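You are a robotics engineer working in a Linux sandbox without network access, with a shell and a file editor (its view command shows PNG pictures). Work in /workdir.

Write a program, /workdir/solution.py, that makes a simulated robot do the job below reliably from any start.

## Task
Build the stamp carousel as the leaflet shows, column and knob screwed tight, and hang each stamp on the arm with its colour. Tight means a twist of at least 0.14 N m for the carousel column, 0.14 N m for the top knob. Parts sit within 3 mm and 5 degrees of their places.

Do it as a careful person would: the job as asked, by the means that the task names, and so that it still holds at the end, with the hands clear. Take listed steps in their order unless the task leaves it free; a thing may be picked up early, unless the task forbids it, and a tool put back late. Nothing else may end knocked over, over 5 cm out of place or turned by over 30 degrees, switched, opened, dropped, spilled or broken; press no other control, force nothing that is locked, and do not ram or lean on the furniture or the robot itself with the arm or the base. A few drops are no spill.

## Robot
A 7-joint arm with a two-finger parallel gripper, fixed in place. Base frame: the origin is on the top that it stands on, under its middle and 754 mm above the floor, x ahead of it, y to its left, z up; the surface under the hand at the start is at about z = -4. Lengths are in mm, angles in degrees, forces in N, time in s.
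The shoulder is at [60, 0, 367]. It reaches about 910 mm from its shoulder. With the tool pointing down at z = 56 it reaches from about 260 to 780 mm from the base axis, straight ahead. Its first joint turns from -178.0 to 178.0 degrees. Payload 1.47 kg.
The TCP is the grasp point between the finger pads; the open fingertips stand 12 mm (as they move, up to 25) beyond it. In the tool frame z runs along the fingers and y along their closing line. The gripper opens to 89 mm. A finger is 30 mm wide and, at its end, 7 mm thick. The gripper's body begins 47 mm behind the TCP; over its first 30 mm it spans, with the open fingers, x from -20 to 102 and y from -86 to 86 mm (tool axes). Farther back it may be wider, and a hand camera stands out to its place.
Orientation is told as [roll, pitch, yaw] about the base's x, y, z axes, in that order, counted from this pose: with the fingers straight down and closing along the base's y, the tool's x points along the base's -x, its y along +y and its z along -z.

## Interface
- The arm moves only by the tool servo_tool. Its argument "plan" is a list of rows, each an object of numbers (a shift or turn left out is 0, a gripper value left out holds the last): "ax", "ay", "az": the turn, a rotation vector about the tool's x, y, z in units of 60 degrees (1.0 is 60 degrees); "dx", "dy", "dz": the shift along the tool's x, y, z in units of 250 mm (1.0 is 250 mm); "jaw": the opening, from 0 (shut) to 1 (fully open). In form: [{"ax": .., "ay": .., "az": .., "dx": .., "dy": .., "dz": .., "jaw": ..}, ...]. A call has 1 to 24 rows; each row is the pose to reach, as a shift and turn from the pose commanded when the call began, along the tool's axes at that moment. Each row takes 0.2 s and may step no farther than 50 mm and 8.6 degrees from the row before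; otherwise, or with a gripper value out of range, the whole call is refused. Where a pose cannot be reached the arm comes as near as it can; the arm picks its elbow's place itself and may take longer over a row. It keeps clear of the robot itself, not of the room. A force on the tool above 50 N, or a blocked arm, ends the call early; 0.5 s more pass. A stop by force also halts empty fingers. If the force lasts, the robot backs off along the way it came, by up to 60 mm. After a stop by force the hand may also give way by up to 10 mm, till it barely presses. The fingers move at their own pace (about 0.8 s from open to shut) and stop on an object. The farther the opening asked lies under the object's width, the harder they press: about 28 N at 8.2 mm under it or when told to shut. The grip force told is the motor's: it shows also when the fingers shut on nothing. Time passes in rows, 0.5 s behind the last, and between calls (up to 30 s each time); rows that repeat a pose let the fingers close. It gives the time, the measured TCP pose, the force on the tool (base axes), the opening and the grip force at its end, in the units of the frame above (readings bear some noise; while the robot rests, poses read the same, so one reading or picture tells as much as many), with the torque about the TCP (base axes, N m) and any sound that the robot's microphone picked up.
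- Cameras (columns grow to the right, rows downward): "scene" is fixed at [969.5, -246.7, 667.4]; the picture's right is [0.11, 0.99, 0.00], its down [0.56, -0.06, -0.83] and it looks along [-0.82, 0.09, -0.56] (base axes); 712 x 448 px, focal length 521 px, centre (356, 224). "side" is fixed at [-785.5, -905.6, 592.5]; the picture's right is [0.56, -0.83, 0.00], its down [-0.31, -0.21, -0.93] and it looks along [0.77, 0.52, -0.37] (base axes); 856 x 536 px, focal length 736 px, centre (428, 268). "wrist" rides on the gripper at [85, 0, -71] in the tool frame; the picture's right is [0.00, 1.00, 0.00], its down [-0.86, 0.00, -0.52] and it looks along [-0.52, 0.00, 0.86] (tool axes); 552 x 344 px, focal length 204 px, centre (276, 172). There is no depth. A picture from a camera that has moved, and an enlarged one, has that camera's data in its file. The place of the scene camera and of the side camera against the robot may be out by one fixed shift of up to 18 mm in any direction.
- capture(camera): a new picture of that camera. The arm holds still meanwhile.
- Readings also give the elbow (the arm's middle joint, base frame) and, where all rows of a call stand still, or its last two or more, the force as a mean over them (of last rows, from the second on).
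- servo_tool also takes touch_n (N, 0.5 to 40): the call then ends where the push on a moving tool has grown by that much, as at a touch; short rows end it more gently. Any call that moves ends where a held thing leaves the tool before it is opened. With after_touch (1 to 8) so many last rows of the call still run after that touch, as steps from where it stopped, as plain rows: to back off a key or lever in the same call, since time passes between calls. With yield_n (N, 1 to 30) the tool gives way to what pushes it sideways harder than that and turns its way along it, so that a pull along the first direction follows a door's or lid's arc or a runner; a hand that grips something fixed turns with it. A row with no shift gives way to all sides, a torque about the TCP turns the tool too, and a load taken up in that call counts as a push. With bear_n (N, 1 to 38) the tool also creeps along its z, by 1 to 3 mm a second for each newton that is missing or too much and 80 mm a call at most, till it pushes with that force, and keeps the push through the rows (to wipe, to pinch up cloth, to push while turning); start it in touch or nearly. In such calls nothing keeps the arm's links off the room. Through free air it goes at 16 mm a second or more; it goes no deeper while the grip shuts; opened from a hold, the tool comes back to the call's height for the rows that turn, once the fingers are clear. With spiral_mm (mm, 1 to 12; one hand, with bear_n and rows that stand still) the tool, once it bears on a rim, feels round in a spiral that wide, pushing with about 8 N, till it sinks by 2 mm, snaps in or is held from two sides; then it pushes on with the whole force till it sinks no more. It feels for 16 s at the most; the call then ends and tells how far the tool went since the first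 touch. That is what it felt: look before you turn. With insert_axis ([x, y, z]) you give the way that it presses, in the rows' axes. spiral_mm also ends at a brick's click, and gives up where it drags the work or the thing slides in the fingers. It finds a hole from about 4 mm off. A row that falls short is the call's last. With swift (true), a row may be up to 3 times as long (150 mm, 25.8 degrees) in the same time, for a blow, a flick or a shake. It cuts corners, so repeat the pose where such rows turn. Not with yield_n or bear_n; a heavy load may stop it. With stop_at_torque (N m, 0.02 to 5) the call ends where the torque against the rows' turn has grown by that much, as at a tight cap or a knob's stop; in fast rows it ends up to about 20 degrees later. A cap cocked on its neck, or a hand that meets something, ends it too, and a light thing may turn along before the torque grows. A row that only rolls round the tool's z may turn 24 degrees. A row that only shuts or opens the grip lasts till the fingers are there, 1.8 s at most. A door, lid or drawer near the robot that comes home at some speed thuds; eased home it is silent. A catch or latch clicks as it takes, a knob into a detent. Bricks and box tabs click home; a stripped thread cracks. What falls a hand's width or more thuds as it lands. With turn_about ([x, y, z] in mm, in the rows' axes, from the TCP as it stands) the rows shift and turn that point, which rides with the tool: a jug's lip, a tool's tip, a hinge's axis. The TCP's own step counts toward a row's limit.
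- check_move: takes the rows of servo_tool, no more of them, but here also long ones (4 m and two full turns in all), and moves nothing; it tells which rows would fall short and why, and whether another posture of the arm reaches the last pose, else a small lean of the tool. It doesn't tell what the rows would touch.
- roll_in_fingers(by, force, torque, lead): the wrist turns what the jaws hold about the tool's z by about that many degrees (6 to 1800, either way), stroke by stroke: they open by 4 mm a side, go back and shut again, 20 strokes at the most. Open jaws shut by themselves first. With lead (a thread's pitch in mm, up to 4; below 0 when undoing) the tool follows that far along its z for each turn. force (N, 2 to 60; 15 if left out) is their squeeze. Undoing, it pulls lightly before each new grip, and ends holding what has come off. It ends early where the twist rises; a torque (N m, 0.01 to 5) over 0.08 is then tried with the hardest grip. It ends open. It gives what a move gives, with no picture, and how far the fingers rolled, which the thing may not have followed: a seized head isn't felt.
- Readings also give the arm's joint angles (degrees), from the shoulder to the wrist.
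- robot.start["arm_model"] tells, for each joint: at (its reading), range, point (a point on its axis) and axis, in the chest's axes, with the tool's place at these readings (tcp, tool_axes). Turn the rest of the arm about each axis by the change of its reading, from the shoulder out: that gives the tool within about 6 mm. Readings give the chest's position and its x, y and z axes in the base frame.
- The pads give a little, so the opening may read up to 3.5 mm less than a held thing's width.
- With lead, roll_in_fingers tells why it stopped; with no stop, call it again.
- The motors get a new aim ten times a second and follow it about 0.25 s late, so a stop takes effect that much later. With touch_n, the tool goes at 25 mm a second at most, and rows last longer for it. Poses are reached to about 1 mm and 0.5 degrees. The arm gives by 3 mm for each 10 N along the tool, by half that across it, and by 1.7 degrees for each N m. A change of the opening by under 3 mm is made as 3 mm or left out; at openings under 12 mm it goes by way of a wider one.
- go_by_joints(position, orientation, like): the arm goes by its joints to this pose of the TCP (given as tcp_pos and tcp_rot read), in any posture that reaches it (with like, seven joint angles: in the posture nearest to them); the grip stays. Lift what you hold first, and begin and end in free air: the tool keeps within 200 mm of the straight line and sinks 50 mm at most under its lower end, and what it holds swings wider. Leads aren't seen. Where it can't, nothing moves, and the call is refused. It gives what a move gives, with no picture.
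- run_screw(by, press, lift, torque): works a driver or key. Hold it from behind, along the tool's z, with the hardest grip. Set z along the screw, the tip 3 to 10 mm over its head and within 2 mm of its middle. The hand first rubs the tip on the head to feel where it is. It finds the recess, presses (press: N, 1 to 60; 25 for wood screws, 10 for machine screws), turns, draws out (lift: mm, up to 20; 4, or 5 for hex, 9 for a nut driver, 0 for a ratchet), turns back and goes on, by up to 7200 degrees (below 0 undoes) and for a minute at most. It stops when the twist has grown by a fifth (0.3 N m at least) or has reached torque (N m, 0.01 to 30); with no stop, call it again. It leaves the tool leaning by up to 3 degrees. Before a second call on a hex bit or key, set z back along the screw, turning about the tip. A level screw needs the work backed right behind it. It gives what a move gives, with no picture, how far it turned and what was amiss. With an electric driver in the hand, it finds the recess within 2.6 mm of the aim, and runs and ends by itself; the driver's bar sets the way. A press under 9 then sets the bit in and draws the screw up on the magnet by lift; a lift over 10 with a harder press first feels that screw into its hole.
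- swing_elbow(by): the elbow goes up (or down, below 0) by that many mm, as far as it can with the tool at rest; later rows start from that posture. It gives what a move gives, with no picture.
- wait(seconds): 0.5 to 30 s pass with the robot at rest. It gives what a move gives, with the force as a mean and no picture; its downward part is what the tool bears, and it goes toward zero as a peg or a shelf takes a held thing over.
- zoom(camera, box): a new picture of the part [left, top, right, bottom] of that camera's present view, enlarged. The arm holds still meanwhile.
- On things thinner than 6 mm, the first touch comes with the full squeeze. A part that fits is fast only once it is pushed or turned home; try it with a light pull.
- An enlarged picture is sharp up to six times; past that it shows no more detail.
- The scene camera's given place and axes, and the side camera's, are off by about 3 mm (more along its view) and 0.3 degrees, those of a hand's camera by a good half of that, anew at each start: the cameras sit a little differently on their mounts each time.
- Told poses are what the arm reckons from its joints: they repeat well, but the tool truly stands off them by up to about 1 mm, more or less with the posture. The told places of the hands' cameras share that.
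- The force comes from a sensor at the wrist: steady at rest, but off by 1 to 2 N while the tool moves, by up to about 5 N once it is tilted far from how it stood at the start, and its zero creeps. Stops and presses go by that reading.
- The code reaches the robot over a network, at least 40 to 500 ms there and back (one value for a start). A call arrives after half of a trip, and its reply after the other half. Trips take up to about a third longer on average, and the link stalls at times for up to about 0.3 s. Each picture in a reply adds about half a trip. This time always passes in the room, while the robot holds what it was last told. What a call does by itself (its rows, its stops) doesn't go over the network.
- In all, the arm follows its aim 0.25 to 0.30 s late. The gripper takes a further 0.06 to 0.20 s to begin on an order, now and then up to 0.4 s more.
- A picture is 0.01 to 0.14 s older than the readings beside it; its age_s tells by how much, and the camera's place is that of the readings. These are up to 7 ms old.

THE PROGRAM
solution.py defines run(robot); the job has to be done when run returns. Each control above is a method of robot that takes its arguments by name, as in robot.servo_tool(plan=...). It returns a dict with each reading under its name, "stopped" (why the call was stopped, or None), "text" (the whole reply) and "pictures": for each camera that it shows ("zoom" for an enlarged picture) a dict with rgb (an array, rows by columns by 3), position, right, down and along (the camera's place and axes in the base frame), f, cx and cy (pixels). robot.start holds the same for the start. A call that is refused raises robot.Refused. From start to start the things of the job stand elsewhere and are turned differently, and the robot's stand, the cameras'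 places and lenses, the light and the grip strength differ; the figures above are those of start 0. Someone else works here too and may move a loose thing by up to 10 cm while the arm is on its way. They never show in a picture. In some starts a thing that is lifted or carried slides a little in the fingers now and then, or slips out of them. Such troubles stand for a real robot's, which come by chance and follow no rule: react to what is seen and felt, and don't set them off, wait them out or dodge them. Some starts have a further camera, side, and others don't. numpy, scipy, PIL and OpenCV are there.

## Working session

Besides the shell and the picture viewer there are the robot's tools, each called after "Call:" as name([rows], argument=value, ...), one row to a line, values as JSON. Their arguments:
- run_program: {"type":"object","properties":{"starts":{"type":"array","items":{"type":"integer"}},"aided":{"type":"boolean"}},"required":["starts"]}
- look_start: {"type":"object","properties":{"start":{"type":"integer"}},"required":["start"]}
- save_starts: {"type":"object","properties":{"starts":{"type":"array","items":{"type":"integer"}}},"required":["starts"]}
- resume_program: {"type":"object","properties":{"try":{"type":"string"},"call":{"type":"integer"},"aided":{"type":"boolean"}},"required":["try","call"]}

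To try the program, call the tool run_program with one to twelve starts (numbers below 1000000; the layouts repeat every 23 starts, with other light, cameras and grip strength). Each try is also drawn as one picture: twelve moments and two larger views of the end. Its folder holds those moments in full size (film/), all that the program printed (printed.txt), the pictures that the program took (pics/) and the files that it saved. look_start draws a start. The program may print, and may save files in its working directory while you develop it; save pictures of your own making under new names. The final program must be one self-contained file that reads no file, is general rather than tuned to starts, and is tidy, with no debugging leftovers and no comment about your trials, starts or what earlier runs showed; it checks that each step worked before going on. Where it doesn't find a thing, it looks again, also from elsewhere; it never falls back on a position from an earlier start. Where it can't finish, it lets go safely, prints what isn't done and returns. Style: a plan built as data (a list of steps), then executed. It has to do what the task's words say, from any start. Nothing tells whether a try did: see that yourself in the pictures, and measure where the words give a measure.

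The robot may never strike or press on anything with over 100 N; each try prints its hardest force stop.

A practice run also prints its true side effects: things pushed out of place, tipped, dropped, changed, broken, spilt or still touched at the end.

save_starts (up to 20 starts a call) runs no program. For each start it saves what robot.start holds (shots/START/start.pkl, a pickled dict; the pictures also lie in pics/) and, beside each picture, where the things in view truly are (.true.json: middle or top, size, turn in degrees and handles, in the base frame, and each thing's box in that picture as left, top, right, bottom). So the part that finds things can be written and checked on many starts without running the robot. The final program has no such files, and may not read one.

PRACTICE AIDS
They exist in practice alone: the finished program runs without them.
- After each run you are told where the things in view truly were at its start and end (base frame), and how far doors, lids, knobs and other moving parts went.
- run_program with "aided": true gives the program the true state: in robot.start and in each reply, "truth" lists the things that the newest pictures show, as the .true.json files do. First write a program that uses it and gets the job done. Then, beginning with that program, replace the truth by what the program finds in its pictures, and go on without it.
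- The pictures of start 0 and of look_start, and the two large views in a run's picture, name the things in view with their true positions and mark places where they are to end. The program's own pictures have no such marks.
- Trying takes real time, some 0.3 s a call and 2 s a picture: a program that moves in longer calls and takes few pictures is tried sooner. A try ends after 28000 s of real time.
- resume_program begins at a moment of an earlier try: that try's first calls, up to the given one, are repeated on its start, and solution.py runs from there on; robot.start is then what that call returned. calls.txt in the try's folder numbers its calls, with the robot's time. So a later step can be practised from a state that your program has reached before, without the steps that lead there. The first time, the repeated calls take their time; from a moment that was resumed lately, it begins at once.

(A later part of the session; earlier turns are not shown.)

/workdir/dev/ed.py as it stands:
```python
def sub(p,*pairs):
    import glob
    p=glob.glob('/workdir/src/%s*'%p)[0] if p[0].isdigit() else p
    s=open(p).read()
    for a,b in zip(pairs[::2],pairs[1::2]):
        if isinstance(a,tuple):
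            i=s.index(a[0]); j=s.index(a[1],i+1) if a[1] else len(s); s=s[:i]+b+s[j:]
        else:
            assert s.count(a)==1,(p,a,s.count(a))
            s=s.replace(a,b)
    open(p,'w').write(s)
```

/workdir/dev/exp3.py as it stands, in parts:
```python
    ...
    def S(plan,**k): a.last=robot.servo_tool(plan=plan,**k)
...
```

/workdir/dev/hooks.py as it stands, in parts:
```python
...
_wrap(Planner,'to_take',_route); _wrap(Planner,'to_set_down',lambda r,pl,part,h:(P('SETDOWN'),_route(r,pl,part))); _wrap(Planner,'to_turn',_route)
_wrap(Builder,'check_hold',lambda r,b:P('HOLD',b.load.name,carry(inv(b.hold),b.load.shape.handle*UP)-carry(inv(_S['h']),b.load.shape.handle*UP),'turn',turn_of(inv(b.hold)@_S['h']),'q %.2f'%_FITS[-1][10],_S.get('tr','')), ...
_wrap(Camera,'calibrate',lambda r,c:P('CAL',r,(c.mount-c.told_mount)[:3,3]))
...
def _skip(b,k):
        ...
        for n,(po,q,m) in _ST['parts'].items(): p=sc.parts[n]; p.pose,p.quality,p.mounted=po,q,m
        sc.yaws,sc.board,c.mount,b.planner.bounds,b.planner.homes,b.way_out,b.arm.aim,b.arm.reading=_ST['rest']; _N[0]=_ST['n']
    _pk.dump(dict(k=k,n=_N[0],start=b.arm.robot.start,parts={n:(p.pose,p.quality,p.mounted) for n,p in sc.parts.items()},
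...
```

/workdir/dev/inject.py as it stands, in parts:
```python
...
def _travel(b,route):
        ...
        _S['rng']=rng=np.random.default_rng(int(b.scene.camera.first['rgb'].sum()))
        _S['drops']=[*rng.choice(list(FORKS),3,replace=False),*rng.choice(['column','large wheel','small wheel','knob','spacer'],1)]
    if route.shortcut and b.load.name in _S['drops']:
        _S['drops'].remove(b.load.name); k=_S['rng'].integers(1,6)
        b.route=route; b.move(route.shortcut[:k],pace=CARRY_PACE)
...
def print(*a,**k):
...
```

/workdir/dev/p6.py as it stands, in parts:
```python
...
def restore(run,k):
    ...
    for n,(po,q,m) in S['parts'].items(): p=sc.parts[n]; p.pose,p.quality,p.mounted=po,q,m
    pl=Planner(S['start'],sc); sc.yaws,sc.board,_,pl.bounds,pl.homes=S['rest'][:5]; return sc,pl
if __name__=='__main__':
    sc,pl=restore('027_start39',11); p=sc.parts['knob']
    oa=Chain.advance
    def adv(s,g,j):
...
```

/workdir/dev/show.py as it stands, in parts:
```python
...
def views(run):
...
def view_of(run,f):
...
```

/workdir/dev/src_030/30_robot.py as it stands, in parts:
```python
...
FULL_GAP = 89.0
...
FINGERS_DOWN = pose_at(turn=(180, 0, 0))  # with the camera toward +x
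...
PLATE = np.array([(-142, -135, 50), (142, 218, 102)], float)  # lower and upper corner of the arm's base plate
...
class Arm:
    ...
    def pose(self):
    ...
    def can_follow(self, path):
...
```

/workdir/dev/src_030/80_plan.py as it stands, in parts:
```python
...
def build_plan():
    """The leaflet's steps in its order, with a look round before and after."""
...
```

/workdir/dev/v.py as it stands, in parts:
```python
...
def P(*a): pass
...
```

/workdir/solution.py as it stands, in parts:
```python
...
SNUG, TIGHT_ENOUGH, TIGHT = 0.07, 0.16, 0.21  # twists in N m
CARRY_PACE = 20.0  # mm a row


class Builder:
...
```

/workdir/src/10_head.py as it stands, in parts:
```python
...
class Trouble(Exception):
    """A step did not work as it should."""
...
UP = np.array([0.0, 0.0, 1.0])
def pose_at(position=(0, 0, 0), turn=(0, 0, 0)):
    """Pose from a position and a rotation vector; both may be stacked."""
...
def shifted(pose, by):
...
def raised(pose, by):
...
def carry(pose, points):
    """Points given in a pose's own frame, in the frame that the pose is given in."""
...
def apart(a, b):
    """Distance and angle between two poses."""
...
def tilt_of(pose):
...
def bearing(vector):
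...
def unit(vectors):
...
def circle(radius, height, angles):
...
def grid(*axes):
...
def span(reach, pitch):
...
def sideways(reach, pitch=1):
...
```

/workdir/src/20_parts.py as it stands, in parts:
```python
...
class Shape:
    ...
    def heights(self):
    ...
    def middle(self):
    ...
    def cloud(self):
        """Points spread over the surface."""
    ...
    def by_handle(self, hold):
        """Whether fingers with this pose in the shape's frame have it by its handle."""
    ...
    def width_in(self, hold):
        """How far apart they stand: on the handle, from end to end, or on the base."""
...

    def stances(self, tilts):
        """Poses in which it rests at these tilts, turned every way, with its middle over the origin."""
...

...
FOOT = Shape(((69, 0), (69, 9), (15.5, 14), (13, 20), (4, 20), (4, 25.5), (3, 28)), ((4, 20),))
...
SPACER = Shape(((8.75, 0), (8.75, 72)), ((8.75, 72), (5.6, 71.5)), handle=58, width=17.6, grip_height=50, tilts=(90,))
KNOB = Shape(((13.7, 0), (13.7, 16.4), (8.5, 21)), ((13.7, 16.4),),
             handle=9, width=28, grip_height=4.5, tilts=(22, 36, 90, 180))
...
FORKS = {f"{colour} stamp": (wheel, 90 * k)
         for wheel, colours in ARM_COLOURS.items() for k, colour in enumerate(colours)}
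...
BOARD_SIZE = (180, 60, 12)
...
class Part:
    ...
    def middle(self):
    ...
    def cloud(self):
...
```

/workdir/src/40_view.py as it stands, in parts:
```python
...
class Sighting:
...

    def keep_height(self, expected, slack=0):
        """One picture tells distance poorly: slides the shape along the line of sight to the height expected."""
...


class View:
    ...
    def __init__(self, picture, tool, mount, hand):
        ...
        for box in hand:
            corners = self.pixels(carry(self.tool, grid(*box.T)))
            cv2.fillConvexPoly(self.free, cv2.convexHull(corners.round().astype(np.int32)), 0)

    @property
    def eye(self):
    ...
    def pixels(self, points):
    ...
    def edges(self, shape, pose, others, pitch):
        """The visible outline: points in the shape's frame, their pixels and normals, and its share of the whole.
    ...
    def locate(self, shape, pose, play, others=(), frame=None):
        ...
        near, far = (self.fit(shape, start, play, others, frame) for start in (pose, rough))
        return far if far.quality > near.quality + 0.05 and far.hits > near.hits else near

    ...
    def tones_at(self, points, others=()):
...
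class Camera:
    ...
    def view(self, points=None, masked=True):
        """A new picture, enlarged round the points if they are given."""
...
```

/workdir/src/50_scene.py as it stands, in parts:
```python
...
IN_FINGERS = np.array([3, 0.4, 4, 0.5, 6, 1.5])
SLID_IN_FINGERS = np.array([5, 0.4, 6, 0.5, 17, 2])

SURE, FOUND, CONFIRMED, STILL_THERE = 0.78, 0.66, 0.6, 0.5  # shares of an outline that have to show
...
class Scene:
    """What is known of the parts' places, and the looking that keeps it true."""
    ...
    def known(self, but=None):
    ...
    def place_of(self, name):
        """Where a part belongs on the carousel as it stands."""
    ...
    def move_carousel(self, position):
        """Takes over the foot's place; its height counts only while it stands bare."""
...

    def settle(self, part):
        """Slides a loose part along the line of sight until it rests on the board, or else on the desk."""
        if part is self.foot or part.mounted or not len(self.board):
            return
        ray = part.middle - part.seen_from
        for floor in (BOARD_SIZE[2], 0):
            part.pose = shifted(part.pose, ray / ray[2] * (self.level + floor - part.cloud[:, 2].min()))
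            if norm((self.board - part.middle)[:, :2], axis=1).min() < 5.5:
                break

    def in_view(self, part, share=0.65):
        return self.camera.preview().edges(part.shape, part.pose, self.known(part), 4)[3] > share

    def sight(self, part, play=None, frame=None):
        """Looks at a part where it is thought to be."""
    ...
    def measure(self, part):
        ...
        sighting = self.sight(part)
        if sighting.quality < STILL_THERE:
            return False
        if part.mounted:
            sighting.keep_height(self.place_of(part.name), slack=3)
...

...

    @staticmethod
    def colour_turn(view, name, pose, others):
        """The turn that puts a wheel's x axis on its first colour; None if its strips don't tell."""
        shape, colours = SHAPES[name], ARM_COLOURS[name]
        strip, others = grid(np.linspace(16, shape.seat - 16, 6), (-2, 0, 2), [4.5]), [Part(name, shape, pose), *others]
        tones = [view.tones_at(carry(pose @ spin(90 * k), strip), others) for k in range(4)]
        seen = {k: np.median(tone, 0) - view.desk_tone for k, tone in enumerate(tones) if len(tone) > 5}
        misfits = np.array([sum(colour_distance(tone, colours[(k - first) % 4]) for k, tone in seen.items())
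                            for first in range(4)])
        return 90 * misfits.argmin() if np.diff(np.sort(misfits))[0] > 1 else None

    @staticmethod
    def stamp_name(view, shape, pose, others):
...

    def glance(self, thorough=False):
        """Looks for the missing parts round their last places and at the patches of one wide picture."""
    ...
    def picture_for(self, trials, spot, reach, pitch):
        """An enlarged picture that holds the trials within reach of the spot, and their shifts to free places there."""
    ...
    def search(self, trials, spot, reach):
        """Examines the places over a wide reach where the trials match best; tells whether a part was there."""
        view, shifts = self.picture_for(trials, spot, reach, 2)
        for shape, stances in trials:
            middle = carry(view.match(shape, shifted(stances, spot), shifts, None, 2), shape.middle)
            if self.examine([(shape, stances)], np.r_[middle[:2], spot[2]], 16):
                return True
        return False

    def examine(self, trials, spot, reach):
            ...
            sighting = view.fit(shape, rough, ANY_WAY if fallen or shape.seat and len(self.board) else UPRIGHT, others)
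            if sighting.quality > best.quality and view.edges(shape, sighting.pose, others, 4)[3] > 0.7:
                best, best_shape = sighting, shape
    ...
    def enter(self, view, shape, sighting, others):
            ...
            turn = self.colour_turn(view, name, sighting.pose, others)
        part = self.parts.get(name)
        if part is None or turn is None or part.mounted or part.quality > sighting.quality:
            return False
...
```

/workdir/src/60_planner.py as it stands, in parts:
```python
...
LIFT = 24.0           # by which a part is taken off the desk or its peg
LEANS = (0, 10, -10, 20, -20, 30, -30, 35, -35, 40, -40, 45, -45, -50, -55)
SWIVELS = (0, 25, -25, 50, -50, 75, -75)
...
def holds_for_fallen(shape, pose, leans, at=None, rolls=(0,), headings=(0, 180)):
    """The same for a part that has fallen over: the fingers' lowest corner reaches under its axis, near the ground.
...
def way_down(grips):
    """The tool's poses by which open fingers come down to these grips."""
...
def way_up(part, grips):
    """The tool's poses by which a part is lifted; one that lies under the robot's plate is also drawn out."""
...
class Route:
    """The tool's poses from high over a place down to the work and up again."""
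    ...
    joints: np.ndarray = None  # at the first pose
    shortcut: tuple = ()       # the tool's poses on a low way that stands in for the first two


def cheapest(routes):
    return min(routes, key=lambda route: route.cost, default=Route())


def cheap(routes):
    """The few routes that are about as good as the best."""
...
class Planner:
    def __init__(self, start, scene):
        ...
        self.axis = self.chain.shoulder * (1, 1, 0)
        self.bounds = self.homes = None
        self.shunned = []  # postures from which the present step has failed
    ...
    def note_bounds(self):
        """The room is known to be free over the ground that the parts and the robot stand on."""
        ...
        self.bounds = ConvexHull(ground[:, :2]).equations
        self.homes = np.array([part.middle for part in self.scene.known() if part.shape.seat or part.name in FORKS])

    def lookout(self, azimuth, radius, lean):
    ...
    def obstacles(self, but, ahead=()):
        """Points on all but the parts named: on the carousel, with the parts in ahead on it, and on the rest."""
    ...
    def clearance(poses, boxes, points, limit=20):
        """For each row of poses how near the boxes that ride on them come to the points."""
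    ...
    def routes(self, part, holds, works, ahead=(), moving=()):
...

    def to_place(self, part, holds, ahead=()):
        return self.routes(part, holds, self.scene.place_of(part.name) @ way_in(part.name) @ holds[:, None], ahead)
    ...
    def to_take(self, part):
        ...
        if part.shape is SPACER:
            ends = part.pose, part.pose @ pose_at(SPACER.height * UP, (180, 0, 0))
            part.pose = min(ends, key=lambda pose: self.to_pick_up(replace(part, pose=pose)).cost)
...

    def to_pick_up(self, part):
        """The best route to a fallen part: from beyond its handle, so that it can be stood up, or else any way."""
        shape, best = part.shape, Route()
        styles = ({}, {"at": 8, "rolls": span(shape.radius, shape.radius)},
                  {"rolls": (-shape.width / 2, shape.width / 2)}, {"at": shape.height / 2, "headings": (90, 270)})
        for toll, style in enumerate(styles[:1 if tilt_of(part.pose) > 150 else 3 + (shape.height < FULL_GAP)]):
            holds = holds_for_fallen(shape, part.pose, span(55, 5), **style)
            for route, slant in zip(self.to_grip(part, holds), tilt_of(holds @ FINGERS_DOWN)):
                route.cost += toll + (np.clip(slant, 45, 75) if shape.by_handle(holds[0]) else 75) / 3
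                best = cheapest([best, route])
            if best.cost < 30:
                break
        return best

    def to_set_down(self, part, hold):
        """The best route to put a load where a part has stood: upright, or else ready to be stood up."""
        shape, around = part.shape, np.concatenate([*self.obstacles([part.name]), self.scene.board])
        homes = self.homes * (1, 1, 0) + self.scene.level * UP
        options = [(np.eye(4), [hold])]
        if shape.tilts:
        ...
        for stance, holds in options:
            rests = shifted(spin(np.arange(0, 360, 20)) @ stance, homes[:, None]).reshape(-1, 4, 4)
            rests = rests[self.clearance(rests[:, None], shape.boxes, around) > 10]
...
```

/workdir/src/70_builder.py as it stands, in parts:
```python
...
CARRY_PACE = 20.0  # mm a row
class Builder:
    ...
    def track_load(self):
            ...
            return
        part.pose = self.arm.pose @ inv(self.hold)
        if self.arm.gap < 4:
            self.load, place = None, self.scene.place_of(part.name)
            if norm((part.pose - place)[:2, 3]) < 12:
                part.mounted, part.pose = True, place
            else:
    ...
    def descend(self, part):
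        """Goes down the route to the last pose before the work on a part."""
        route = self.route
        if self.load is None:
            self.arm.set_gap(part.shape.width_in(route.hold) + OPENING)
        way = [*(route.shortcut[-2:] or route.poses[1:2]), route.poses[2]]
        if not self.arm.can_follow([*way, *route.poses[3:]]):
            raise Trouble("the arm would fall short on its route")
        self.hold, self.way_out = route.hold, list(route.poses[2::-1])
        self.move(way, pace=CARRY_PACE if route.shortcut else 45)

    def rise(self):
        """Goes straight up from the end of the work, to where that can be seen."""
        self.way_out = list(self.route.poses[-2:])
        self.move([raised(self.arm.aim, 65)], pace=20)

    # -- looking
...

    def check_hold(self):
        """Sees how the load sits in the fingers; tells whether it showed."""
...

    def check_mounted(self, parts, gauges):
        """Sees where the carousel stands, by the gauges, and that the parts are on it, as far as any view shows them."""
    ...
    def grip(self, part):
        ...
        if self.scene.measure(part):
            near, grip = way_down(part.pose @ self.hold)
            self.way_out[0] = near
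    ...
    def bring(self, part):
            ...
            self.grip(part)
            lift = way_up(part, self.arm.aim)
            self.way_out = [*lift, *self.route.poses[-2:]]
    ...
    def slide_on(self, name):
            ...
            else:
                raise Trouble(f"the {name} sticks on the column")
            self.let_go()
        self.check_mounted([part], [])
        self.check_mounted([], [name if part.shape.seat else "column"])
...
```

```bash
cd /workdir && cp -r src dev/src_032 && cd dev && cat p8.py && python - <<'E'
from ed import sub
sub('40','''    def keep_height(self''','''    def beats(self, other):
        return self.quality > other.quality + 0.05 and self.hits > other.hits

    def keep_height(self''',
'return far if far.quality > near.quality + 0.05 and far.hits > near.hits else near','return far if far.beats(near) else near',
'''            corners = self.pixels(carry(self.tool, grid(*box.T)))
            cv2.fillConvexPoly(self.free, cv2.convexHull(corners.round().astype(np.int32)), 0)
''','''            self.blank(carry(self.tool, grid(*box.T)))

    def blank(self, corners):
        """Leaves out the part of the picture that these corners span."""
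        cv2.fillConvexPoly(self.free, cv2.convexHull(self.pixels(corners).round().astype(np.int32)), 0)
''')
sub('50','SLID_IN_FINGERS = np.array([5, 0.4, 6,','SLID_IN_FINGERS = np.array([5, 0.4, 8,',
'''        if sighting.quality < STILL_THERE:
            return False
        if part.mounted:''','''        if sighting.quality < (FOUND if part.mounted and part.shape in (SPACER, KNOB) else STILL_THERE):
            return False
        if part.mounted:''',
('    def settle','    def in_view'),'''    def settle(self, part):
        """Slides a loose part along the line of sight until it rests on the board, the foot or the desk."""
        if part is self.foot or part.mounted or not len(self.board):
            return
        ray = part.middle - part.seen_from
        for floor, ground in ((BOARD_SIZE[2], self.board), (FOOT.heights[1:3].mean(), self.foot.cloud), (0, None)):
            part.pose = shifted(part.pose, ray / ray[2] * (self.level + floor - part.cloud[:, 2].min()))
            sole = part.cloud[part.cloud[:, 2] < self.level + floor + 3].mean(0)
            if floor and norm((ground - sole)[:, :2], axis=1).min() < 6.5:
                break

''',
'''        view, shifts = self.picture_for(trials, spot, reach, 2)
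''','''        view, shifts = self.picture_for(trials, spot, reach, 2)
        view.blank(grid(*PLATE.T))
        for part in self.known():
            points = carry(part.pose, circle(FOOT.radius, 5, range(0, 360, 5))) if part is self.foot else part.cloud
            for point in points:
                view.blank(point + sideways(4, 4))
''',
"view.edges(shape, sighting.pose, others, 4)[3] > 0.7:","view.edges(shape, sighting.pose, others, 4)[3] > 0.7 - 0.3 * fallen:",
'''        part = self.parts.get(name)
''','''        elif shape is KNOB:
            sighting.pose = self.knob_pose(view, sighting.pose)
        part = self.parts.get(name)
''',
'''    def glance(self''','''    @staticmethod
    def knob_pose(view, pose):
        """The knob's outline is much the same on either end; its dark bore tells whether it is upside down."""
        face = shifted(np.eye(4), carry(pose, KNOB.middle) + KNOB.middle)
        bore, rim = (view.tones_at(carry(face, circle(radius, 0, range(0, 360, 20)))) for radius in (2, 7))
        if 12 < tilt_of(pose) < 168 or not len(bore) or not len(rim):
            return pose
        P('BORE %.2f' % (np.quantile(rim, 0.2) - np.median(bore)))  #DEV
        upside_down = np.median(bore) < np.quantile(rim, 0.2) - 0.35
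        return pose if upside_down == (tilt_of(pose) > 90) else KNOB.end_for_end(pose)

    def glance(self''')
sub('20','''    def stances(self''','''    def end_for_end(self, pose):
        return pose @ pose_at(self.height * UP, (180, 0, 0))

    def stances(self''')
sub('60','part.pose @ pose_at(SPACER.height * UP, (180, 0, 0))','SPACER.end_for_end(part.pose)')
E
cat > h2.py <<'E'
from show import *
import v as V
out=[]
V.P=lambda s:out.append(float(s.split()[1]))
for run in sorted(glob.glob('/workdir/runs/02[4-9]_*')+glob.glob('/workdir/runs/03[012]_*')):
    for f in views(run):
        if f[1]=='knob' and f[9][2,3]<30 and f[2][2,3]>400 and f[10]>0.66:
            Scene.knob_pose(view_of(run,f),f[9])
print(np.sort(out))
E
python h2.py
```

```text
from p6 import *
for run,k,n,xy,yaw in (('030_start107',7,'red stamp',(175,-94),-129),('030_start117',8,'spacer',(313,244),-25)):
    sc,pl=restore(run,k); p=sc.parts[n]; S=p.shape.stances(p.shape.tilts); p.pose=shifted(S[abs(wrapped(bearing(S[:,:3,2])-yaw)).argmin()],(*xy,sc.level))
    t=time.time(); r=pl.to_take(p); print(r.cost,p.shape.width_in(r.hold),tilt_of(r.hold@FINGERS_DOWN),r.joints,time.time()-t)
    t=time.time(); s=pl.to_set_down(p,r.hold); print(s.cost,tilt_of(s.poses[3]@inv(s.hold)),s.poses[3][:3,3],time.time()-t)
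[-0.3  -0.28 -0.26 -0.24 -0.24 -0.22 -0.22 -0.19 -0.19 -0.18 -0.18 -0.18 -0.17 -0.17 -0.17 -0.16 -0.16 -0.16 -0.15 -0.15 -0.14 -0.14 -0.14 -0.14 -0.14 -0.13 -0.13 -0.13
 -0.13 -0.13 -0.13 -0.13 -0.12 -0.12 -0.12 -0.12 -0.11 -0.1  -0.1  -0.1  -0.1  -0.09 -0.09 -0.09 -0.09 -0.09 -0.09 -0.09 -0.08 -0.08 -0.08 -0.08 -0.08 -0.08 -0.08 -0.08
 -0.07 -0.07 -0.07 -0.07 -0.07 -0.07 -0.07 -0.06 -0.06 -0.06 -0.06 -0.06 -0.06 -0.05 -0.05 -0.05 -0.05 -0.05 -0.05 -0.04 -0.04 -0.04 -0.04 -0.04 -0.04 -0.04 -0.04 -0.04
 -0.03 -0.03 -0.03 -0.03 -0.02 -0.02 -0.02 -0.02 -0.02 -0.02 -0.01 -0.01 -0.01 -0.01 -0.01  0.   -0.   -0.   -0.    0.01  0.01  0.01  0.03  0.03  0.03  0.03  0.03  0.07
  1.24]
```

```bash
cd /workdir/dev && python - <<'E'
from ed import sub
sub('50','np.quantile(rim, 0.2) - 0.35','np.quantile(rim, 0.2) - 0.5',"face = shifted(np.eye(4), carry(pose, KNOB.middle) + KNOB.middle)","face = carry(pose, KNOB.middle) + KNOB.middle",
"carry(face, circle(radius, 0, range(0, 360, 20)))","face + circle(radius, 0, range(0, 360, 20))")
sub('60','''stands in for the first two
''','''stands in for the first two

    def work_at(self, grip):
        """The poses of the work, moved along with its grip."""
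        return shifted(grip, (self.poses[2:-2] - self.poses[3])[:, :3, 3])
''',
'''    def to_place(self''','''    def to_draw_out(self, part, holds):
        """Routes on which the fingers come in and go out low, under what is over the part."""
        grips = part.pose @ holds
        back = -DRAW * unit(grips[:, :3, 2] * (1, 1, 0))
        works = [shifted(grips, shift) for shift in (back + 15 * UP, 0 * UP, 8 * UP, back + 15 * UP)]
        return self.routes(part, holds, np.stack(works, 1))

    def to_place(self''',
'LEANS = (','DRAW = 110.0          # by which it is drawn out from under something\nLEANS = (',
('    def to_pick_up','    def to_set_down'),'''    def to_pick_up(self, part):
        """The best route to a fallen part: from beyond its handle, so that it can be stood up, or else any way."""
        shape, best = part.shape, Route()
        styles = ({}, {"at": 8, "rolls": span(shape.radius, shape.radius)},
                  {"rolls": (-shape.width / 2, shape.width / 2)}, {"at": shape.height / 2, "headings": (90, 270)})
        styles = styles[:1 if tilt_of(part.pose) > 150 else 3 + (shape.height < FULL_GAP)]
        ways = (self.to_grip, span(55, 5)), (self.to_draw_out, (-69, -60, -50, 50))
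        for toll, ((routes_for, leans), style) in enumerate(itertools.product(ways, styles)):
            holds = holds_for_fallen(shape, part.pose, leans, **style)
            for route, slant in zip(routes_for(part, holds), tilt_of(holds @ FINGERS_DOWN)):
                route.cost += toll + (np.clip(slant, 45, 75) if shape.by_handle(holds[0]) else 75) / 3
                best = cheapest([best, route])
            if best.cost < 30:
                break
        return best

''')
sub('70',('        part.pose = self.arm.pose @ inv(self.hold)\n        if self.arm.gap < 4','                part.mounted, part.pose = True'),
'''        before, part.pose = part.pose, self.arm.pose @ inv(self.hold)
        if self.arm.gap < 4:
            self.load, place = None, self.scene.place_of(part.name)
            if norm((np.array([before, part.pose]) - place)[:, :2, 3], axis=1).min() < 12:
''',
('        route = self.route\n        if self.load is None:','    def rise'),'''        route = self.route
        way = np.array([*(route.shortcut[-2:] or route.poses[1:2]), route.poses[2]])
        if not self.arm.can_follow([*way, *route.poses[3:]]):
            raise Trouble("the arm would fall short on its route")
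        self.hold = route.hold
        if self.load is None:
            self.open_round(part)
        else:
            self.check_hold(slack=5)
            way = raised(way, max(0, (self.hold - route.hold)[2, 3]))
        self.way_out = [way[-1], *route.poses[1::-1]]
        self.move(way, pace=CARRY_PACE if route.shortcut else 45)

''',
('    def check_hold','    def check_mounted'),'''    def check_hold(self, slack=0):
        """Takes over how the load sits in the fingers if that is more than slack off; tells whether it showed."""
        part = self.load
        self.track_load()
        if not part.shape.by_handle(self.hold):
            return False
        frame = part.pose @ pose_at(part.shape.handle * UP, (bearing(self.hold[:3, 1]) + 90) * UP)
        sighting = self.scene.sight(part, IN_FINGERS, frame)
        if sighting.quality < SURE and (slid := self.scene.sight(part, SLID_IN_FINGERS, frame)).beats(sighting):
            sighting = slid
        if sighting.quality > 0.4 and apart(sighting.pose, part.pose)[0] > slack:
            self.hold = inv(sighting.pose) @ sighting.view.tool
            self.track_load()
        return sighting.quality > 0.4

''',
'near, grip = way_down(part.pose @ self.hold)','near, grip = self.route.work_at(part.pose @ self.hold)[:2]',
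'lift = way_up(part, self.arm.aim)','lift = self.route.work_at(self.arm.aim)[2:]',
'''                    break
            else:
                raise Trouble(f"the {name} sticks''','''                    break
            if self.arm.pose[2, 3] > seat[2, 3] + 25:
                raise Trouble(f"the {name} sticks''')
sub('/workdir/dev/hooks.py',"lambda r,b:P('HOLD'","lambda r,b,slack=0:None if b.hold is _S['h'] and slack else P('HOLD',slack or ''","lambda b:_S.__setitem__('h'","lambda b,slack=0:_S.__setitem__('h'")
E
cat > p9.py <<'E'
from p6 import *
rng=np.random.default_rng(int(sys.argv[1]))
for run in sorted(glob.glob('/workdir/runs/030_*'))[int(sys.argv[1])::2]:
  row=[]
  for j in range(4):
    k=rng.choice([4,5,6,7,12,14]); 
    try: sc,pl=restore(run.split('/')[-1],k)
    except: continue
    p=sc.parts[build_plan()[k].arguments[0]]; S=p.shape.stances(p.shape.tilts)
    while True:
        r=rng.uniform(25,55); p.pose=shifted(S[rng.integers(len(S))],sc.foot.pose[:3,3]+circle(r,11,rng.uniform(0,360)))
        d=norm((p.cloud-sc.foot.middle)[:,:2],axis=1)
        if d.min()>14 and d[p.cloud[:,2]<sc.level+14].max()<69: break
    t=time.time(); cs=[]
    for a in (0,45,-45):
        y=sc.yaws['large wheel']; sc.yaws['large wheel']=y+a; sc.move_carousel(sc.foot.pose[:3,3]); q=pl.to_take(p); sc.yaws['large wheel']=y
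        cs.append('%.0f%s%d'%(q.cost,'D' if len(q.poses)==8 else 'v',p.shape.width_in(q.hold)) if q.cost<99 else 'X')
        if q.cost<99: break
    row.append('k%d %s %.0fs'%(k,'/'.join(cs),time.time()-t))
  print(run[-3:],' | '.join(row),flush=True)
E
python p9.py 0 & python p9.py 1; wait
```

```text
105 k6 X/X/X 18s | k4 54D36 5s | k4 43D36 4s | k12 77D67 9s
109 k4 57D36 5s | k4 65D36 5s | k4 41D67 5s | k12 X/X/X 28s
104 k14 X/X/X 35s | k12 X/X/X 30s | k7 X/54D67 16s | k4 42D36 5s
107 k6 X/X/X 21s | k6 X/X/X 20s
111 k7 X/X/X 21s | k4 26D23 4s | k6 X/31D23 15s | k12 X/X/X 30s
112 k12 X/X/X 34s | k6 X/X/X 22s | k14 X/X/X 40s | k12 X/X/X 33s
113 k14 X/X/X 41s | k6 X/X/51D67 22s | k5 52D36 6s | k6 X/37v67 15s
115 k14 X/X/X 39s | k6 X/X/X 23s | k12 X/X/X 34s | k6 38v67 7s
117 k7 X/X/X 27s | k4 X/X/X 18s
120 k4 X/X/X 15s | k5 X/33D23 13s | k6 X/X/X 21s | k5 X/X/X 18s
119 k7 X/X/X 24s | k5 X/X/27D23 20s | k14 X/X/X 39s | k12 X/X/X 35s
122 k7 X/X/X 29s | k12 X/X/X 36s | k4 68D67 5s | k5 X/X/X 22s
```

```bash
cd /workdir/dev && cat > p10.py <<'E'
from p6 import *
rng=np.random.default_rng(int(sys.argv[1]))
for run in (sorted(glob.glob('/workdir/runs/030_*'))+sorted(glob.glob('/workdir/runs/029_*')))[int(sys.argv[1])::2]:
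  row=[]
  for k in (1,4,7,8,8,10,12,15):
    try: sc,pl=restore(run.split('/')[-1],k)
    except: continue
    p=sc.parts[build_plan()[k].arguments[0]]; S=p.shape.stances(p.shape.tilts); home=p.middle.copy()
    around=np.concatenate([*pl.obstacles([p.name]),sc.board])
    while True:
        xy=home+rng.uniform(.1,.95)*(sc.foot.middle-home)+rng.normal(0,50,3); xy[2]=sc.level
        p.pose=shifted(S[rng.integers(len(S))],xy)
        if pl.clearance(p.pose[None,None],p.shape.boxes,around)[0]>3 and norm((xy-sc.foot.middle)[:2])>75: break
    q=pl.to_take(p); s=''
    if q.cost<999 and not cheap(pl.to_deliver(p,q.hold)): s='>%.0f'%pl.to_set_down(p,q.hold).cost
    row.append(p.name[:2]+' '+('%.0f%s%s'%(q.cost,'D' if abs(q.poses[4,2,3]-q.poses[3,2,3]-8)<.1 else '',s) if q.cost<999 else 'X')+('' if q.cost<45 else '(%.0f,%.0f;%.0f)'%(*xy[:2],norm((xy-sc.foot.middle)[:2]))))
  print(run[-3:],' | '.join(row),flush=True)
E
time (python p10.py 0 & python p10.py 1; wait)
```

```text
105 co 21 | ye 30>4 | re 28>1 | sp 23 | sp 25 | kn 7 | wh 30>0 | or 19
104 co 30 | ye 25>1 | re 20 | sp 29>1 | sp 28>1 | kn X(169,-67;109) | wh 16 | or 19Traceback (most recent call last):
  File "/workdir/dev/p10.py", line 15, in <module>
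    if q.cost<999 and not cheap(pl.to_deliver(p,q.hold)): s='>%.0f'%pl.to_set_down(p,q.hold).cost
                                                                    ~~~~~~~~~~~~~~^^^^^^^^^^
  File "sol", line 1444, in to_set_down
  File "sol", line 1321, in routes
TypeError: ufunc 'bitwise_and' not supported for the input types, and the inputs could not be safely coerced to any supported types according to the casting rule ''safe''
Traceback (most recent call last):
  File "/workdir/dev/p10.py", line 15, in <module>
    if q.cost<999 and not cheap(pl.to_deliver(p,q.hold)): s='>%.0f'%pl.to_set_down(p,q.hold).cost
                                                                    ~~~~~~~~~~~~~~^^^^^^^^^^
  File "sol", line 1444, in to_set_down
  File "sol", line 1321, in routes
TypeError: ufunc 'bitwise_and' not supported for the input types, and the inputs could not be safely coerced to any supported types according to the casting rule ''safe''

real	0m21.125s
user	0m39.426s
sys	0m0.987s
```

```bash
cd /workdir/dev && python - <<'E'
from ed import sub
sub('60','''        self.homes = np.array([part.middle for part in self.scene.known() if part.shape.seat or part.name in FORKS])
''','''        middles = np.array([part.middle for part in self.scene.known()])
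        self.homes = np.concatenate(np.linspace(middles, (middles + self.axis) / 2, 4))
        self.homes[:, 2] = self.scene.level
''',
'''        homes = self.homes * (1, 1, 0) + self.scene.level * UP
''','''        room = norm((self.homes[:, None] - around)[..., :2], axis=2).min(1)
        homes = self.homes[np.argsort(-room)[:10]]
''',
'to put a load where a part has stood: upright','to put a load on a free place of the desk: upright')
sub('/workdir/dev/p6.py',"=S['rest'][:5]; return","=S['rest'][:5]\n    if k>1: pl.homes=restore(run,1)[1].homes\n    else: pl.note_bounds()\n    return")
E
time (python p10.py 0 & python p10.py 1; wait)
```

```text
105 co 21 | ye 30>4 | re 28>3 | sp 23 | sp 25 | kn 7 | wh 30>0 | or 19
104 co 30 | ye 25>0 | re 20 | sp 29>1 | sp 28>1 | kn X(169,-67;109) | wh 16 | or 19
107 co 27>5 | ye 34>1 | re 26>inf
111 co 30>2 | ye 27>4 | re 19 | sp 22 | sp 26 | kn 26>0 | wh 23>2 | or 27>0
109 co 26>inf | ye 29>1 | re 31>2 | sp 21 | sp 28>1 | kn 10 | wh 28>2 | or 22
113 co 34D | ye 26>4 | re 19 | sp 19 | sp 18 | kn 20 | wh 16 | or 20
112 co 28>inf | ye 31>inf | re 26>inf | sp 29 | sp 21 | kn X(243,75;123) | wh 39>inf | or 25>inf
117 co 40>1 | ye 29>0 | re 25>0 | sp 22 | sp 40D
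120 co 21 | ye 26>0 | re 26>0 | sp 24 | sp 16 | kn 26>inf | wh 19 | or 23
115 co 39>1 | ye 28>8 | re 17 | sp 27>0 | sp 24 | kn 6 | wh 31>0 | or 18
100 co 43>2 | ye 28>3 | re 25>0 | sp 24 | sp 19 | kn 14 | wh 20 | or 25
119 co 28>1 | ye 27>0 | re 32>1 | sp 29>1 | sp 27 | kn 9 | wh 20 | or 25>1
102 co 30>11 | ye 28>15 | re 21>2 | sp 18 | sp 40>3 | kn 15 | wh 21 | or 25>0
122 co 25>0 | ye 27>3 | re 27>0 | sp 19 | sp 43D>0 | kn 18 | wh 22 | or 24
106 co 44>inf | ye 27>1 | re 28>2 | sp 24 | sp 25>2 | kn 7 | wh 21 | or 21
101 co 30 | ye 29>0 | re 25>1 | sp 23 | sp 25>1 | kn 8 | wh 29>0 | or 20
110 co 44>3 | ye 25>2 | re 20>2 | sp 29>1 | sp 24 | kn 5 | wh 27>0 | or 16
103 co 70D>17(138,83;294) | ye 28>2 | re 26>0 | sp 21 | sp 23 | kn 7 | wh 21 | or 19
108 co 42>4 | ye 26>1 | re 28>2 | sp 34 | sp 16 | kn 6 | wh 27>2 | or 18
114 co 41>2 | ye X(146,-66;119) | re X(79,-93;191) | sp 24 | sp 26 | kn 8 | wh 21 | or 17
real	6m3.275s
user	10m4.889s
sys	0m20.458s
```

```bash
cd /workdir/dev && cat > q2.py <<'E'
from p6 import *
for run,k in (('030_start112',4),('030_start107',7),('030_start109',1)):
    sc,pl=restore(run,k); p=sc.parts[build_plan()[k].arguments[0]]
    around=np.concatenate([*pl.obstacles([p.name]),sc.board]); room=norm((pl.homes[:,None]-around)[...,:2],axis=2).min(1); i=np.argsort(-room)[:10]
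    print(run,sc.level,pl.homes[0,2],np.c_[pl.homes[i,:2],room[i]].round().astype(int).tolist())
E
python q2.py
```

```text
030_start112 -6.336965381452589 -8.964199658754355 [[236, 168, 94], [319, -349, 69], [334, -333, 68], [207, 140, 65], [206, 223, 64], [73, -216, 51], [185, -14, 43], [76, -270, 42], [163, -171, 42], [291, -135, 42]]
030_start107 -3.103806806007138 -5.109379514417481 [[171, -361, 226], [152, -301, 166], [91, -269, 134], [236, -191, 109], [134, -241, 106], [265, -162, 95], [228, -169, 92], [86, -224, 89], [259, -143, 86], [242, -129, 81]]
030_start109 -9.534954067602273 -9.534954067602273 [[209, 79, 66], [106, -227, 51], [-37, -284, 49], [117, -284, 46], [-26, -297, 45], [8, -178, 43], [232, 59, 43], [81, -317, 41], [16, -375, 40], [-13, -213, 39]]
```

```bash
cd /workdir/dev && python - <<'E'
from ed import sub
sub('60','''        self.homes = np.concatenate(np.linspace(middles, (middles + self.axis) / 2, 4))
        self.homes[:, 2] = self.scene.level
''','''        lanes = np.concatenate(np.linspace(middles, self.scene.foot.middle, 6))
        spots = np.r_[middles, np.concatenate(np.linspace(lanes, self.axis, 7)[1:4])]
        self.spots = np.unique((spots * (1, 1, 0) / 30).round() * 30, axis=0)
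''',
'''        room = norm((self.homes[:, None] - around)[..., :2], axis=2).min(1)
        homes = self.homes[np.argsort(-room)[:10]]
''','''        spots = self.spots[norm(self.spots - self.axis, axis=1) > 220]
        room = norm((spots[:, None] - around)[..., :2], axis=2).min(1)
        spots = spots[np.argsort(-room)[:24:2]] + self.scene.level * UP
''','homes[:, None]).reshape','spots[:, None]).reshape',
'self.bounds = self.homes = None','self.bounds = self.spots = None  # of the known ground, and places on it')
sub('/workdir/dev/p6.py',"pl.bounds,pl.homes","pl.bounds,pl.spots","pl.homes=restore(run,1)[1].homes","pl.spots=restore(run,1)[1].spots")
E
sed -i 's/planner\.homes/planner.spots/g' hooks.py
sed -i 's/for k in (1,4,7,8,8,10,12,15)/for k in (1,1,4,10,12)/' p10.py; time (python p10.py 0 & python p10.py 1; wait)
```

```text
105 co 21 | co 23 | ye 27>1 | kn 7 | wh 30>1
104 co 30 | co 40 | ye 34D | kn 10 | wh 15
107 co 25 | co 27>1 | ye 25
109 co 26>11 | co 28>inf | ye 28>1 | kn 33>0 | wh 22
111 co 45(147,53;279) | co X(176,-27;197) | ye 26>0 | kn 28 | wh 21
112 co 28>13 | co 27 | ye 23 | kn 14 | wh 16
113 co 50>2(132,74;300) | co 42>2 | ye 25>1 | kn 36D | wh 30>1
115 co 42>2 | co 39>2 | ye 28>2 | kn 26 | wh X(335,-148;111)
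117 co 39 | co X(79,174;333) | ye 20
120 co 25>0 | co 24 | ye 33>0 | kn 7 | wh 27>1
119 co 27>0 | co 28>3 | ye 27>0 | kn X(270,-152;106) | wh 26>1
100 co 31D | co 39>6 | ye 33>0 | kn 7 | wh 26>2
122 co 24 | co 27>2 | ye 25>1 | kn X(137,160;285) | wh 26>0
101 co 29>1 | co 28>1 | ye 26>1 | kn 20 | wh 24>2
102 co X(155,258;292) | co 27>4 | ye 27>3 | kn 8 | wh 15
103 co 70D>10(138,83;294) | co 49>1(167,64;271) | ye 36>3 | kn 7 | wh 18
106 co 30>8 | co 35 | ye 32 | kn 15 | wh 25>0
108 co 42>inf | co 46D(65,80;252) | ye 32>3 | kn 6 | wh 27>1
110 co 50>inf(83,190;328) | co 38>2 | ye 26 | kn 12 | wh 26>1
114 co 41>2 | co 37 | ye X(141,-80;129) | kn 7 | wh 25>0
real	3m31.196s
user	6m28.554s
sys	0m12.136s
```

```bash
cd /workdir/dev && python - <<'E'
from ed import sub
sub('70','''        self.move(way, pace=CARRY_PACE if route.shortcut else 45)
''','''        caution = {"touch_n": 8} if route.cost > TIGHT_ROUTE else {}
        self.move(way, pace=CARRY_PACE if route.shortcut or caution else 45, **caution)
''','CARRY_PACE = 20.0  # mm a row\n','CARRY_PACE = 20.0   # mm a row\nTIGHT_ROUTE = 25.0  # the cost from which the hand feels its way\n')
sub('/workdir/dev/inject.py',"*rng.choice(['column','large wheel','small wheel','knob','spacer'],1)]","'knob','spacer',*rng.choice(['column','large wheel','small wheel'],1)]","integers(1,6)","choice([1,1,2,2,3,3,4,5])")
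E
cd .. && ./mk && cat dev/inject.py >> solution.py
```

```text
(no output)
```

Call:
run_program(starts=[139,141,144,151], aided=true)

```text
start 139: the program ran to its end; ended at 953 s after 528 calls; force stops 0; side effects: none; picture: runs/033_start139/film.png
truly, at the start (base frame, mm): carousel foot middle [230.0, -197.0, 13.0], turned -116.0 degrees; spacer tube middle [284.0, 189.0, 47.0], turned -103.0 degrees; round stamp middle [172.0, -547.0, 32.0], turned -78.0 degrees; round stamp middle [2.0, -221.0, 32.0], turned 173.0 degrees; round stamp middle [-40.0, -415.0, 32.0], turned -88.0 degrees; round stamp middle [71.0, -319.0, 32.0], turned 71.0 degrees; large wheel middle [274.0, 26.0, 10.0], turned -82.0 degrees; round stamp middle [108.0, -467.0, 32.0], turned -122.0 degrees; round stamp middle [119.0, -603.0, 32.0], turned 42.0 degrees; round stamp middle [167.0, -459.0, 32.0], turned -72.0 degrees; round stamp middle [-54.0, -511.0, 32.0], turned 57.0 degrees; small wheel middle [183.0, -361.0, 10.0], turned -112.0 degrees; carousel column middle [226.0, 203.0, 111.0], turned -103.0 degrees; top knob middle [353.0, 254.0, 9.0], turned -113.0 degrees; neighbouring cable flap middle [485.0, -455.0, 38.0], turned to 97.8 degrees (shut 0.0, open 105.0)
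truly, at the end (base frame, mm): carousel foot middle [229.0, -197.0, 13.0], turned -119.0 degrees; spacer tube middle [328.0, 227.0, 16.0], turned 157.0 degrees; round stamp middle [221.0, -261.0, 85.0], turned 53.0 degrees; round stamp middle [292.0, -205.0, 85.0], turned 13.0 degrees; round stamp middle [237.0, -133.0, 85.0], turned 51.0 degrees; round stamp middle [165.0, -188.0, 85.0], turned 169.0 degrees; large wheel middle [229.0, -197.0, 105.0], turned -97.0 degrees; round stamp middle [108.0, -467.0, 32.0], turned -122.0 degrees; round stamp middle [119.0, -603.0, 32.0], turned 42.0 degrees; round stamp middle [167.0, -459.0, 32.0], turned -72.0 degrees; round stamp middle [-54.0, -511.0, 32.0], turned 57.0 degrees; small wheel middle [183.0, -361.0, 10.0], turned -112.0 degrees; carousel column middle [229.0, -197.0, 119.0], turned 2.0 degrees; top knob middle [362.0, 271.0, 9.0], turned -120.0 degrees; peg board middle [284.0, 189.0, 14.0], turned -103.0 degrees
truly, parts that move: neighbouring cable flap turns from 0 (shut) to 105 (open) degrees: 97.8 at the start, 97.8 to 97.8 on the way, 97.8 at the end
INJECT column [228. -63. 168.]
INJECT yellow stamp [  90. -274.   57.]
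hang the yellow stamp - the yellow stamp cannot go to its place as it was held
hang the yellow stamp - the yellow stamp is not where it was
hang the green stamp - the green stamp cannot go to its place as it was held
INJECT spacer [275. 126. 107.]
slide on the spacer - there is no free way within the arm's reach
Stopped: there is no free way within the arm's reach.
Not done: slide on the spacer; slide on the small wheel; screw on the knob; tighten the knob; hang the white stamp; hang the teal stamp; hang the purple stamp; hang the orange stamp; inspect the carousel

start 141: the program ran to its end; ended at 625 s after 409 calls; force stops 0; side effects: none; picture: runs/033_start141/film.png
truly, at the start (base frame, mm): carousel foot middle [229.0, -193.0, 14.0], turned -103.0 degrees; spacer tube middle [275.0, 196.0, 48.0], turned -98.0 degrees; round stamp middle [-27.0, -395.0, 33.0], turned -71.0 degrees; round stamp middle [358.0, -218.0, 33.0], turned -91.0 degrees; round stamp middle [48.0, -518.0, 33.0], turned 24.0 degrees; round stamp middle [196.0, -451.0, 33.0], turned -21.0 degrees; large wheel middle [252.0, 33.0, 11.0], turned -60.0 degrees; round stamp middle [232.0, -520.0, 33.0], turned 160.0 degrees; round stamp middle [211.0, -337.0, 33.0], turned 173.0 degrees; round stamp middle [173.0, -557.0, 33.0], turned 102.0 degrees; round stamp middle [72.0, -382.0, 33.0], turned -126.0 degrees; small wheel middle [330.0, -374.0, 11.0], turned -72.0 degrees; carousel column middle [215.0, 204.0, 112.0], turned -98.0 degrees; top knob middle [303.0, 258.0, 10.0], turned 59.0 degrees; leaflet middle [513.0, 50.0, 132.0], turned -100.0 degrees
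truly, at the end (base frame, mm): carousel foot middle [231.0, -195.0, 14.0], turned -106.0 degrees; spacer tube middle [274.0, 195.0, 48.0], turned -98.0 degrees; round stamp middle [-27.0, -395.0, 33.0], turned -71.0 degrees; round stamp middle [358.0, -218.0, 33.0], turned -91.0 degrees; round stamp middle [48.0, -518.0, 33.0], turned 24.0 degrees; round stamp middle [196.0, -451.0, 33.0], turned -21.0 degrees; large wheel middle [222.0, -159.0, 25.0], turned -39.0 degrees; round stamp middle [232.0, -520.0, 33.0], turned 160.0 degrees; round stamp middle [211.0, -337.0, 33.0], turned 173.0 degrees; round stamp middle [173.0, -557.0, 33.0], turned 102.0 degrees; round stamp middle [72.0, -382.0, 33.0], turned -126.0 degrees; small wheel middle [330.0, -374.0, 11.0], turned -72.0 degrees; carousel column middle [231.0, -195.0, 120.0], turned -3.0 degrees; top knob middle [303.0, 258.0, 10.0], turned 59.0 degrees
truly, parts that move: neighbouring cable flap turns from 0 (shut) to 105 (open) degrees: 97.2 at the start, 97.2 to 97.2 on the way, 97.2 at the end
INJECT large wheel [ 233. -157.  280.]
slide on the large wheel - not found: large wheel
slide on the large wheel - not found
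Stopped: not found.
Not done: slide on the large wheel; hang the yellow stamp; hang the green stamp; hang the blue stamp; hang the red stamp; slide on the spacer; slide on the small wheel; screw on the knob; tighten the knob; hang the white stamp; hang the teal stamp; hang the purple stamp; hang the orange stamp; inspect the carousel

start 144: the program ran to its end; ended at 589 s after 397 calls; force stops 0; side effects: car blue is still touched; picture: runs/033_start144/film.png
truly, at the start (base frame, mm): carousel foot middle [292.0, -126.0, 5.0], turned -57.0 degrees; spacer tube middle [232.0, 268.0, 39.0], turned -86.0 degrees; round stamp middle [451.0, -172.0, 25.0], turned 117.0 degrees; round stamp middle [236.0, -414.0, 25.0], turned -163.0 degrees; round stamp middle [345.0, -392.0, 25.0], turned -137.0 degrees; round stamp middle [302.0, -295.0, 25.0], turned -164.0 degrees; large wheel middle [251.0, 100.0, 2.0], turned -56.0 degrees; round stamp middle [217.0, -322.0, 25.0], turned -17.0 degrees; round stamp middle [377.0, -553.0, 25.0], turned -102.0 degrees; round stamp middle [375.0, -487.0, 25.0], turned 55.0 degrees; round stamp middle [487.0, -538.0, 25.0], turned -53.0 degrees; small wheel middle [454.0, -329.0, 2.0], turned -35.0 degrees; carousel column middle [172.0, 264.0, 104.0], turned -86.0 degrees; top knob middle [295.0, 360.0, 2.0], turned 116.0 degrees; neighbouring cable flap middle [646.0, -268.0, 31.0], turned to 92.1 degrees (shut 0.0, open 105.0)
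truly, at the end (base frame, mm): carousel foot middle [292.0, -126.0, 5.0], turned -57.0 degrees; spacer tube middle [231.0, 268.0, 39.0], turned -86.0 degrees; round stamp middle [451.0, -172.0, 25.0], turned 117.0 degrees; round stamp middle [187.0, -338.0, 31.0], turned -79.0 degrees; round stamp middle [230.0, -141.0, 75.0], turned -153.0 degrees; round stamp middle [308.0, -188.0, 76.0], turned -150.0 degrees; large wheel middle [292.0, -126.0, 98.0], turned 14.0 degrees; round stamp middle [170.0, -302.0, 3.0], turned 77.0 degrees; round stamp middle [377.0, -553.0, 25.0], turned -102.0 degrees; round stamp middle [375.0, -487.0, 25.0], turned 55.0 degrees; round stamp middle [487.0, -538.0, 25.0], turned -53.0 degrees; small wheel middle [454.0, -329.0, 2.0], turned -35.0 degrees; carousel column middle [292.0, -126.0, 112.0], turned 39.0 degrees; top knob middle [295.0, 360.0, 2.0], turned 116.0 degrees
truly, parts that move: neighbouring cable flap turns from 0 (shut) to 105 (open) degrees: 92.1 at the start, 92.1 to 92.1 on the way, 92.1 at the end
INJECT large wheel [257.  63.  27.]
INJECT yellow stamp [ 313. -249.   85.]
hang the yellow stamp - the yellow stamp cannot go to its place as it was held
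INJECT blue stamp [ 245. -283.  119.]
hang the blue stamp - stopped in row 14: the force on the tool changed by as much as was ask
hang the blue stamp - there is no free way within the arm's reach
FAILED hang the blue stamp
hang the red stamp - there is no free way within the arm's reach
FAILED hang the red stamp
slide on the spacer - there is no free way within the arm's reach
Stopped: there is no free way within the arm's reach.
Not done: slide on the spacer; slide on the small wheel; screw on the knob; tighten the knob; hang the white stamp; hang the teal stamp; hang the purple stamp; hang the orange stamp; inspect the carousel
take the hand away - there is no free way within the arm's reach

start 151: the program ran to its end; ended at 1706 s after 1455 calls; force stops 0; side effects: none; picture: runs/033_start151/film.png
truly, at the start (base frame, mm): carousel foot middle [264.0, -231.0, 12.0], turned -99.0 degrees; spacer tube middle [266.0, 118.0, 46.0], turned -99.0 degrees; round stamp middle [221.0, -352.0, 31.0], turned -147.0 degrees; round stamp middle [216.0, -637.0, 31.0], turned 73.0 degrees; round stamp middle [-36.0, -427.0, 31.0], turned 153.0 degrees; round stamp middle [211.0, -476.0, 31.0], turned -23.0 degrees; large wheel middle [267.0, -40.0, 9.0], turned -74.0 degrees; round stamp middle [146.0, -416.0, 31.0], turned -143.0 degrees; round stamp middle [338.0, -572.0, 31.0], turned 128.0 degrees; round stamp middle [109.0, -509.0, 31.0], turned -57.0 degrees; round stamp middle [52.0, -392.0, 31.0], turned 48.0 degrees; small wheel middle [342.0, -393.0, 9.0], turned -100.0 degrees; carousel column middle [207.0, 127.0, 110.0], turned -99.0 degrees; top knob middle [362.0, 178.0, 8.0], turned 26.0 degrees; leaflet middle [506.0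, -36.0, 131.0], turned -98.0 degrees; neighbouring cable flap middle [522.0, -511.0, 37.0], turned to 96.3 degrees (shut 0.0, open 105.0)
truly, at the end (base frame, mm): carousel foot middle [264.0, -231.0, 12.0], turned -99.0 degrees; spacer tube middle [107.0, -113.0, 6.0], turned 48.0 degrees; round stamp middle [264.0, -296.0, 84.0], turned -141.0 degrees; round stamp middle [328.0, -231.0, 84.0], turned -93.0 degrees; round stamp middle [263.0, -167.0, 84.0], turned -150.0 degrees; round stamp middle [198.0, -232.0, 84.0], turned 26.0 degrees; large wheel middle [264.0, -231.0, 104.0], turned -90.0 degrees; round stamp middle [146.0, -416.0, 31.0], turned -143.0 degrees; round stamp middle [338.0, -572.0, 31.0], turned 128.0 degrees; round stamp middle [109.0, -509.0, 31.0], turned -57.0 degrees; round stamp middle [52.0, -392.0, 31.0], turned 48.0 degrees; small wheel middle [342.0, -393.0, 9.0], turned -100.0 degrees; carousel column middle [264.0, -231.0, 118.0], turned -62.0 degrees; top knob middle [362.0, 178.0, 8.0], turned 26.0 degrees; leaflet middle [532.0, -36.0, 131.0], turned -89.0 degrees; neighbouring cable flap middle [522.0, -511.0, 37.0], turned to 96.3 degrees (shut 0.0, open 105.0)
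truly, parts that move: neighbouring cable flap turns from 0 (shut) to 105 (open) degrees: 96.3 at the start, 96.3 to 96.3 on the way, 96.3 at the end
INJECT green stamp [  15. -377.  124.]
hang the green stamp - the green stamp cannot go to its place as it was held
hang the green stamp - the carousel is not where it was
INJECT spacer [ 262. -114.  177.]
slide on the spacer - the spacer cannot go to its place as it was held
slide on the spacer - stopped in row 15: the force on the tool changed by as much as was ask
slide on the spacer - the spacer does not show in its place
slide on the spacer - things keep changing places
slide on the spacer - the spacer is not where it was
Stopped: the spacer is not where it was.
Not done: slide on the spacer; slide on the small wheel; screw on the knob; tighten the knob; hang the white stamp; hang the teal stamp; hang the purple stamp; hang the orange stamp; inspect the carousel
```

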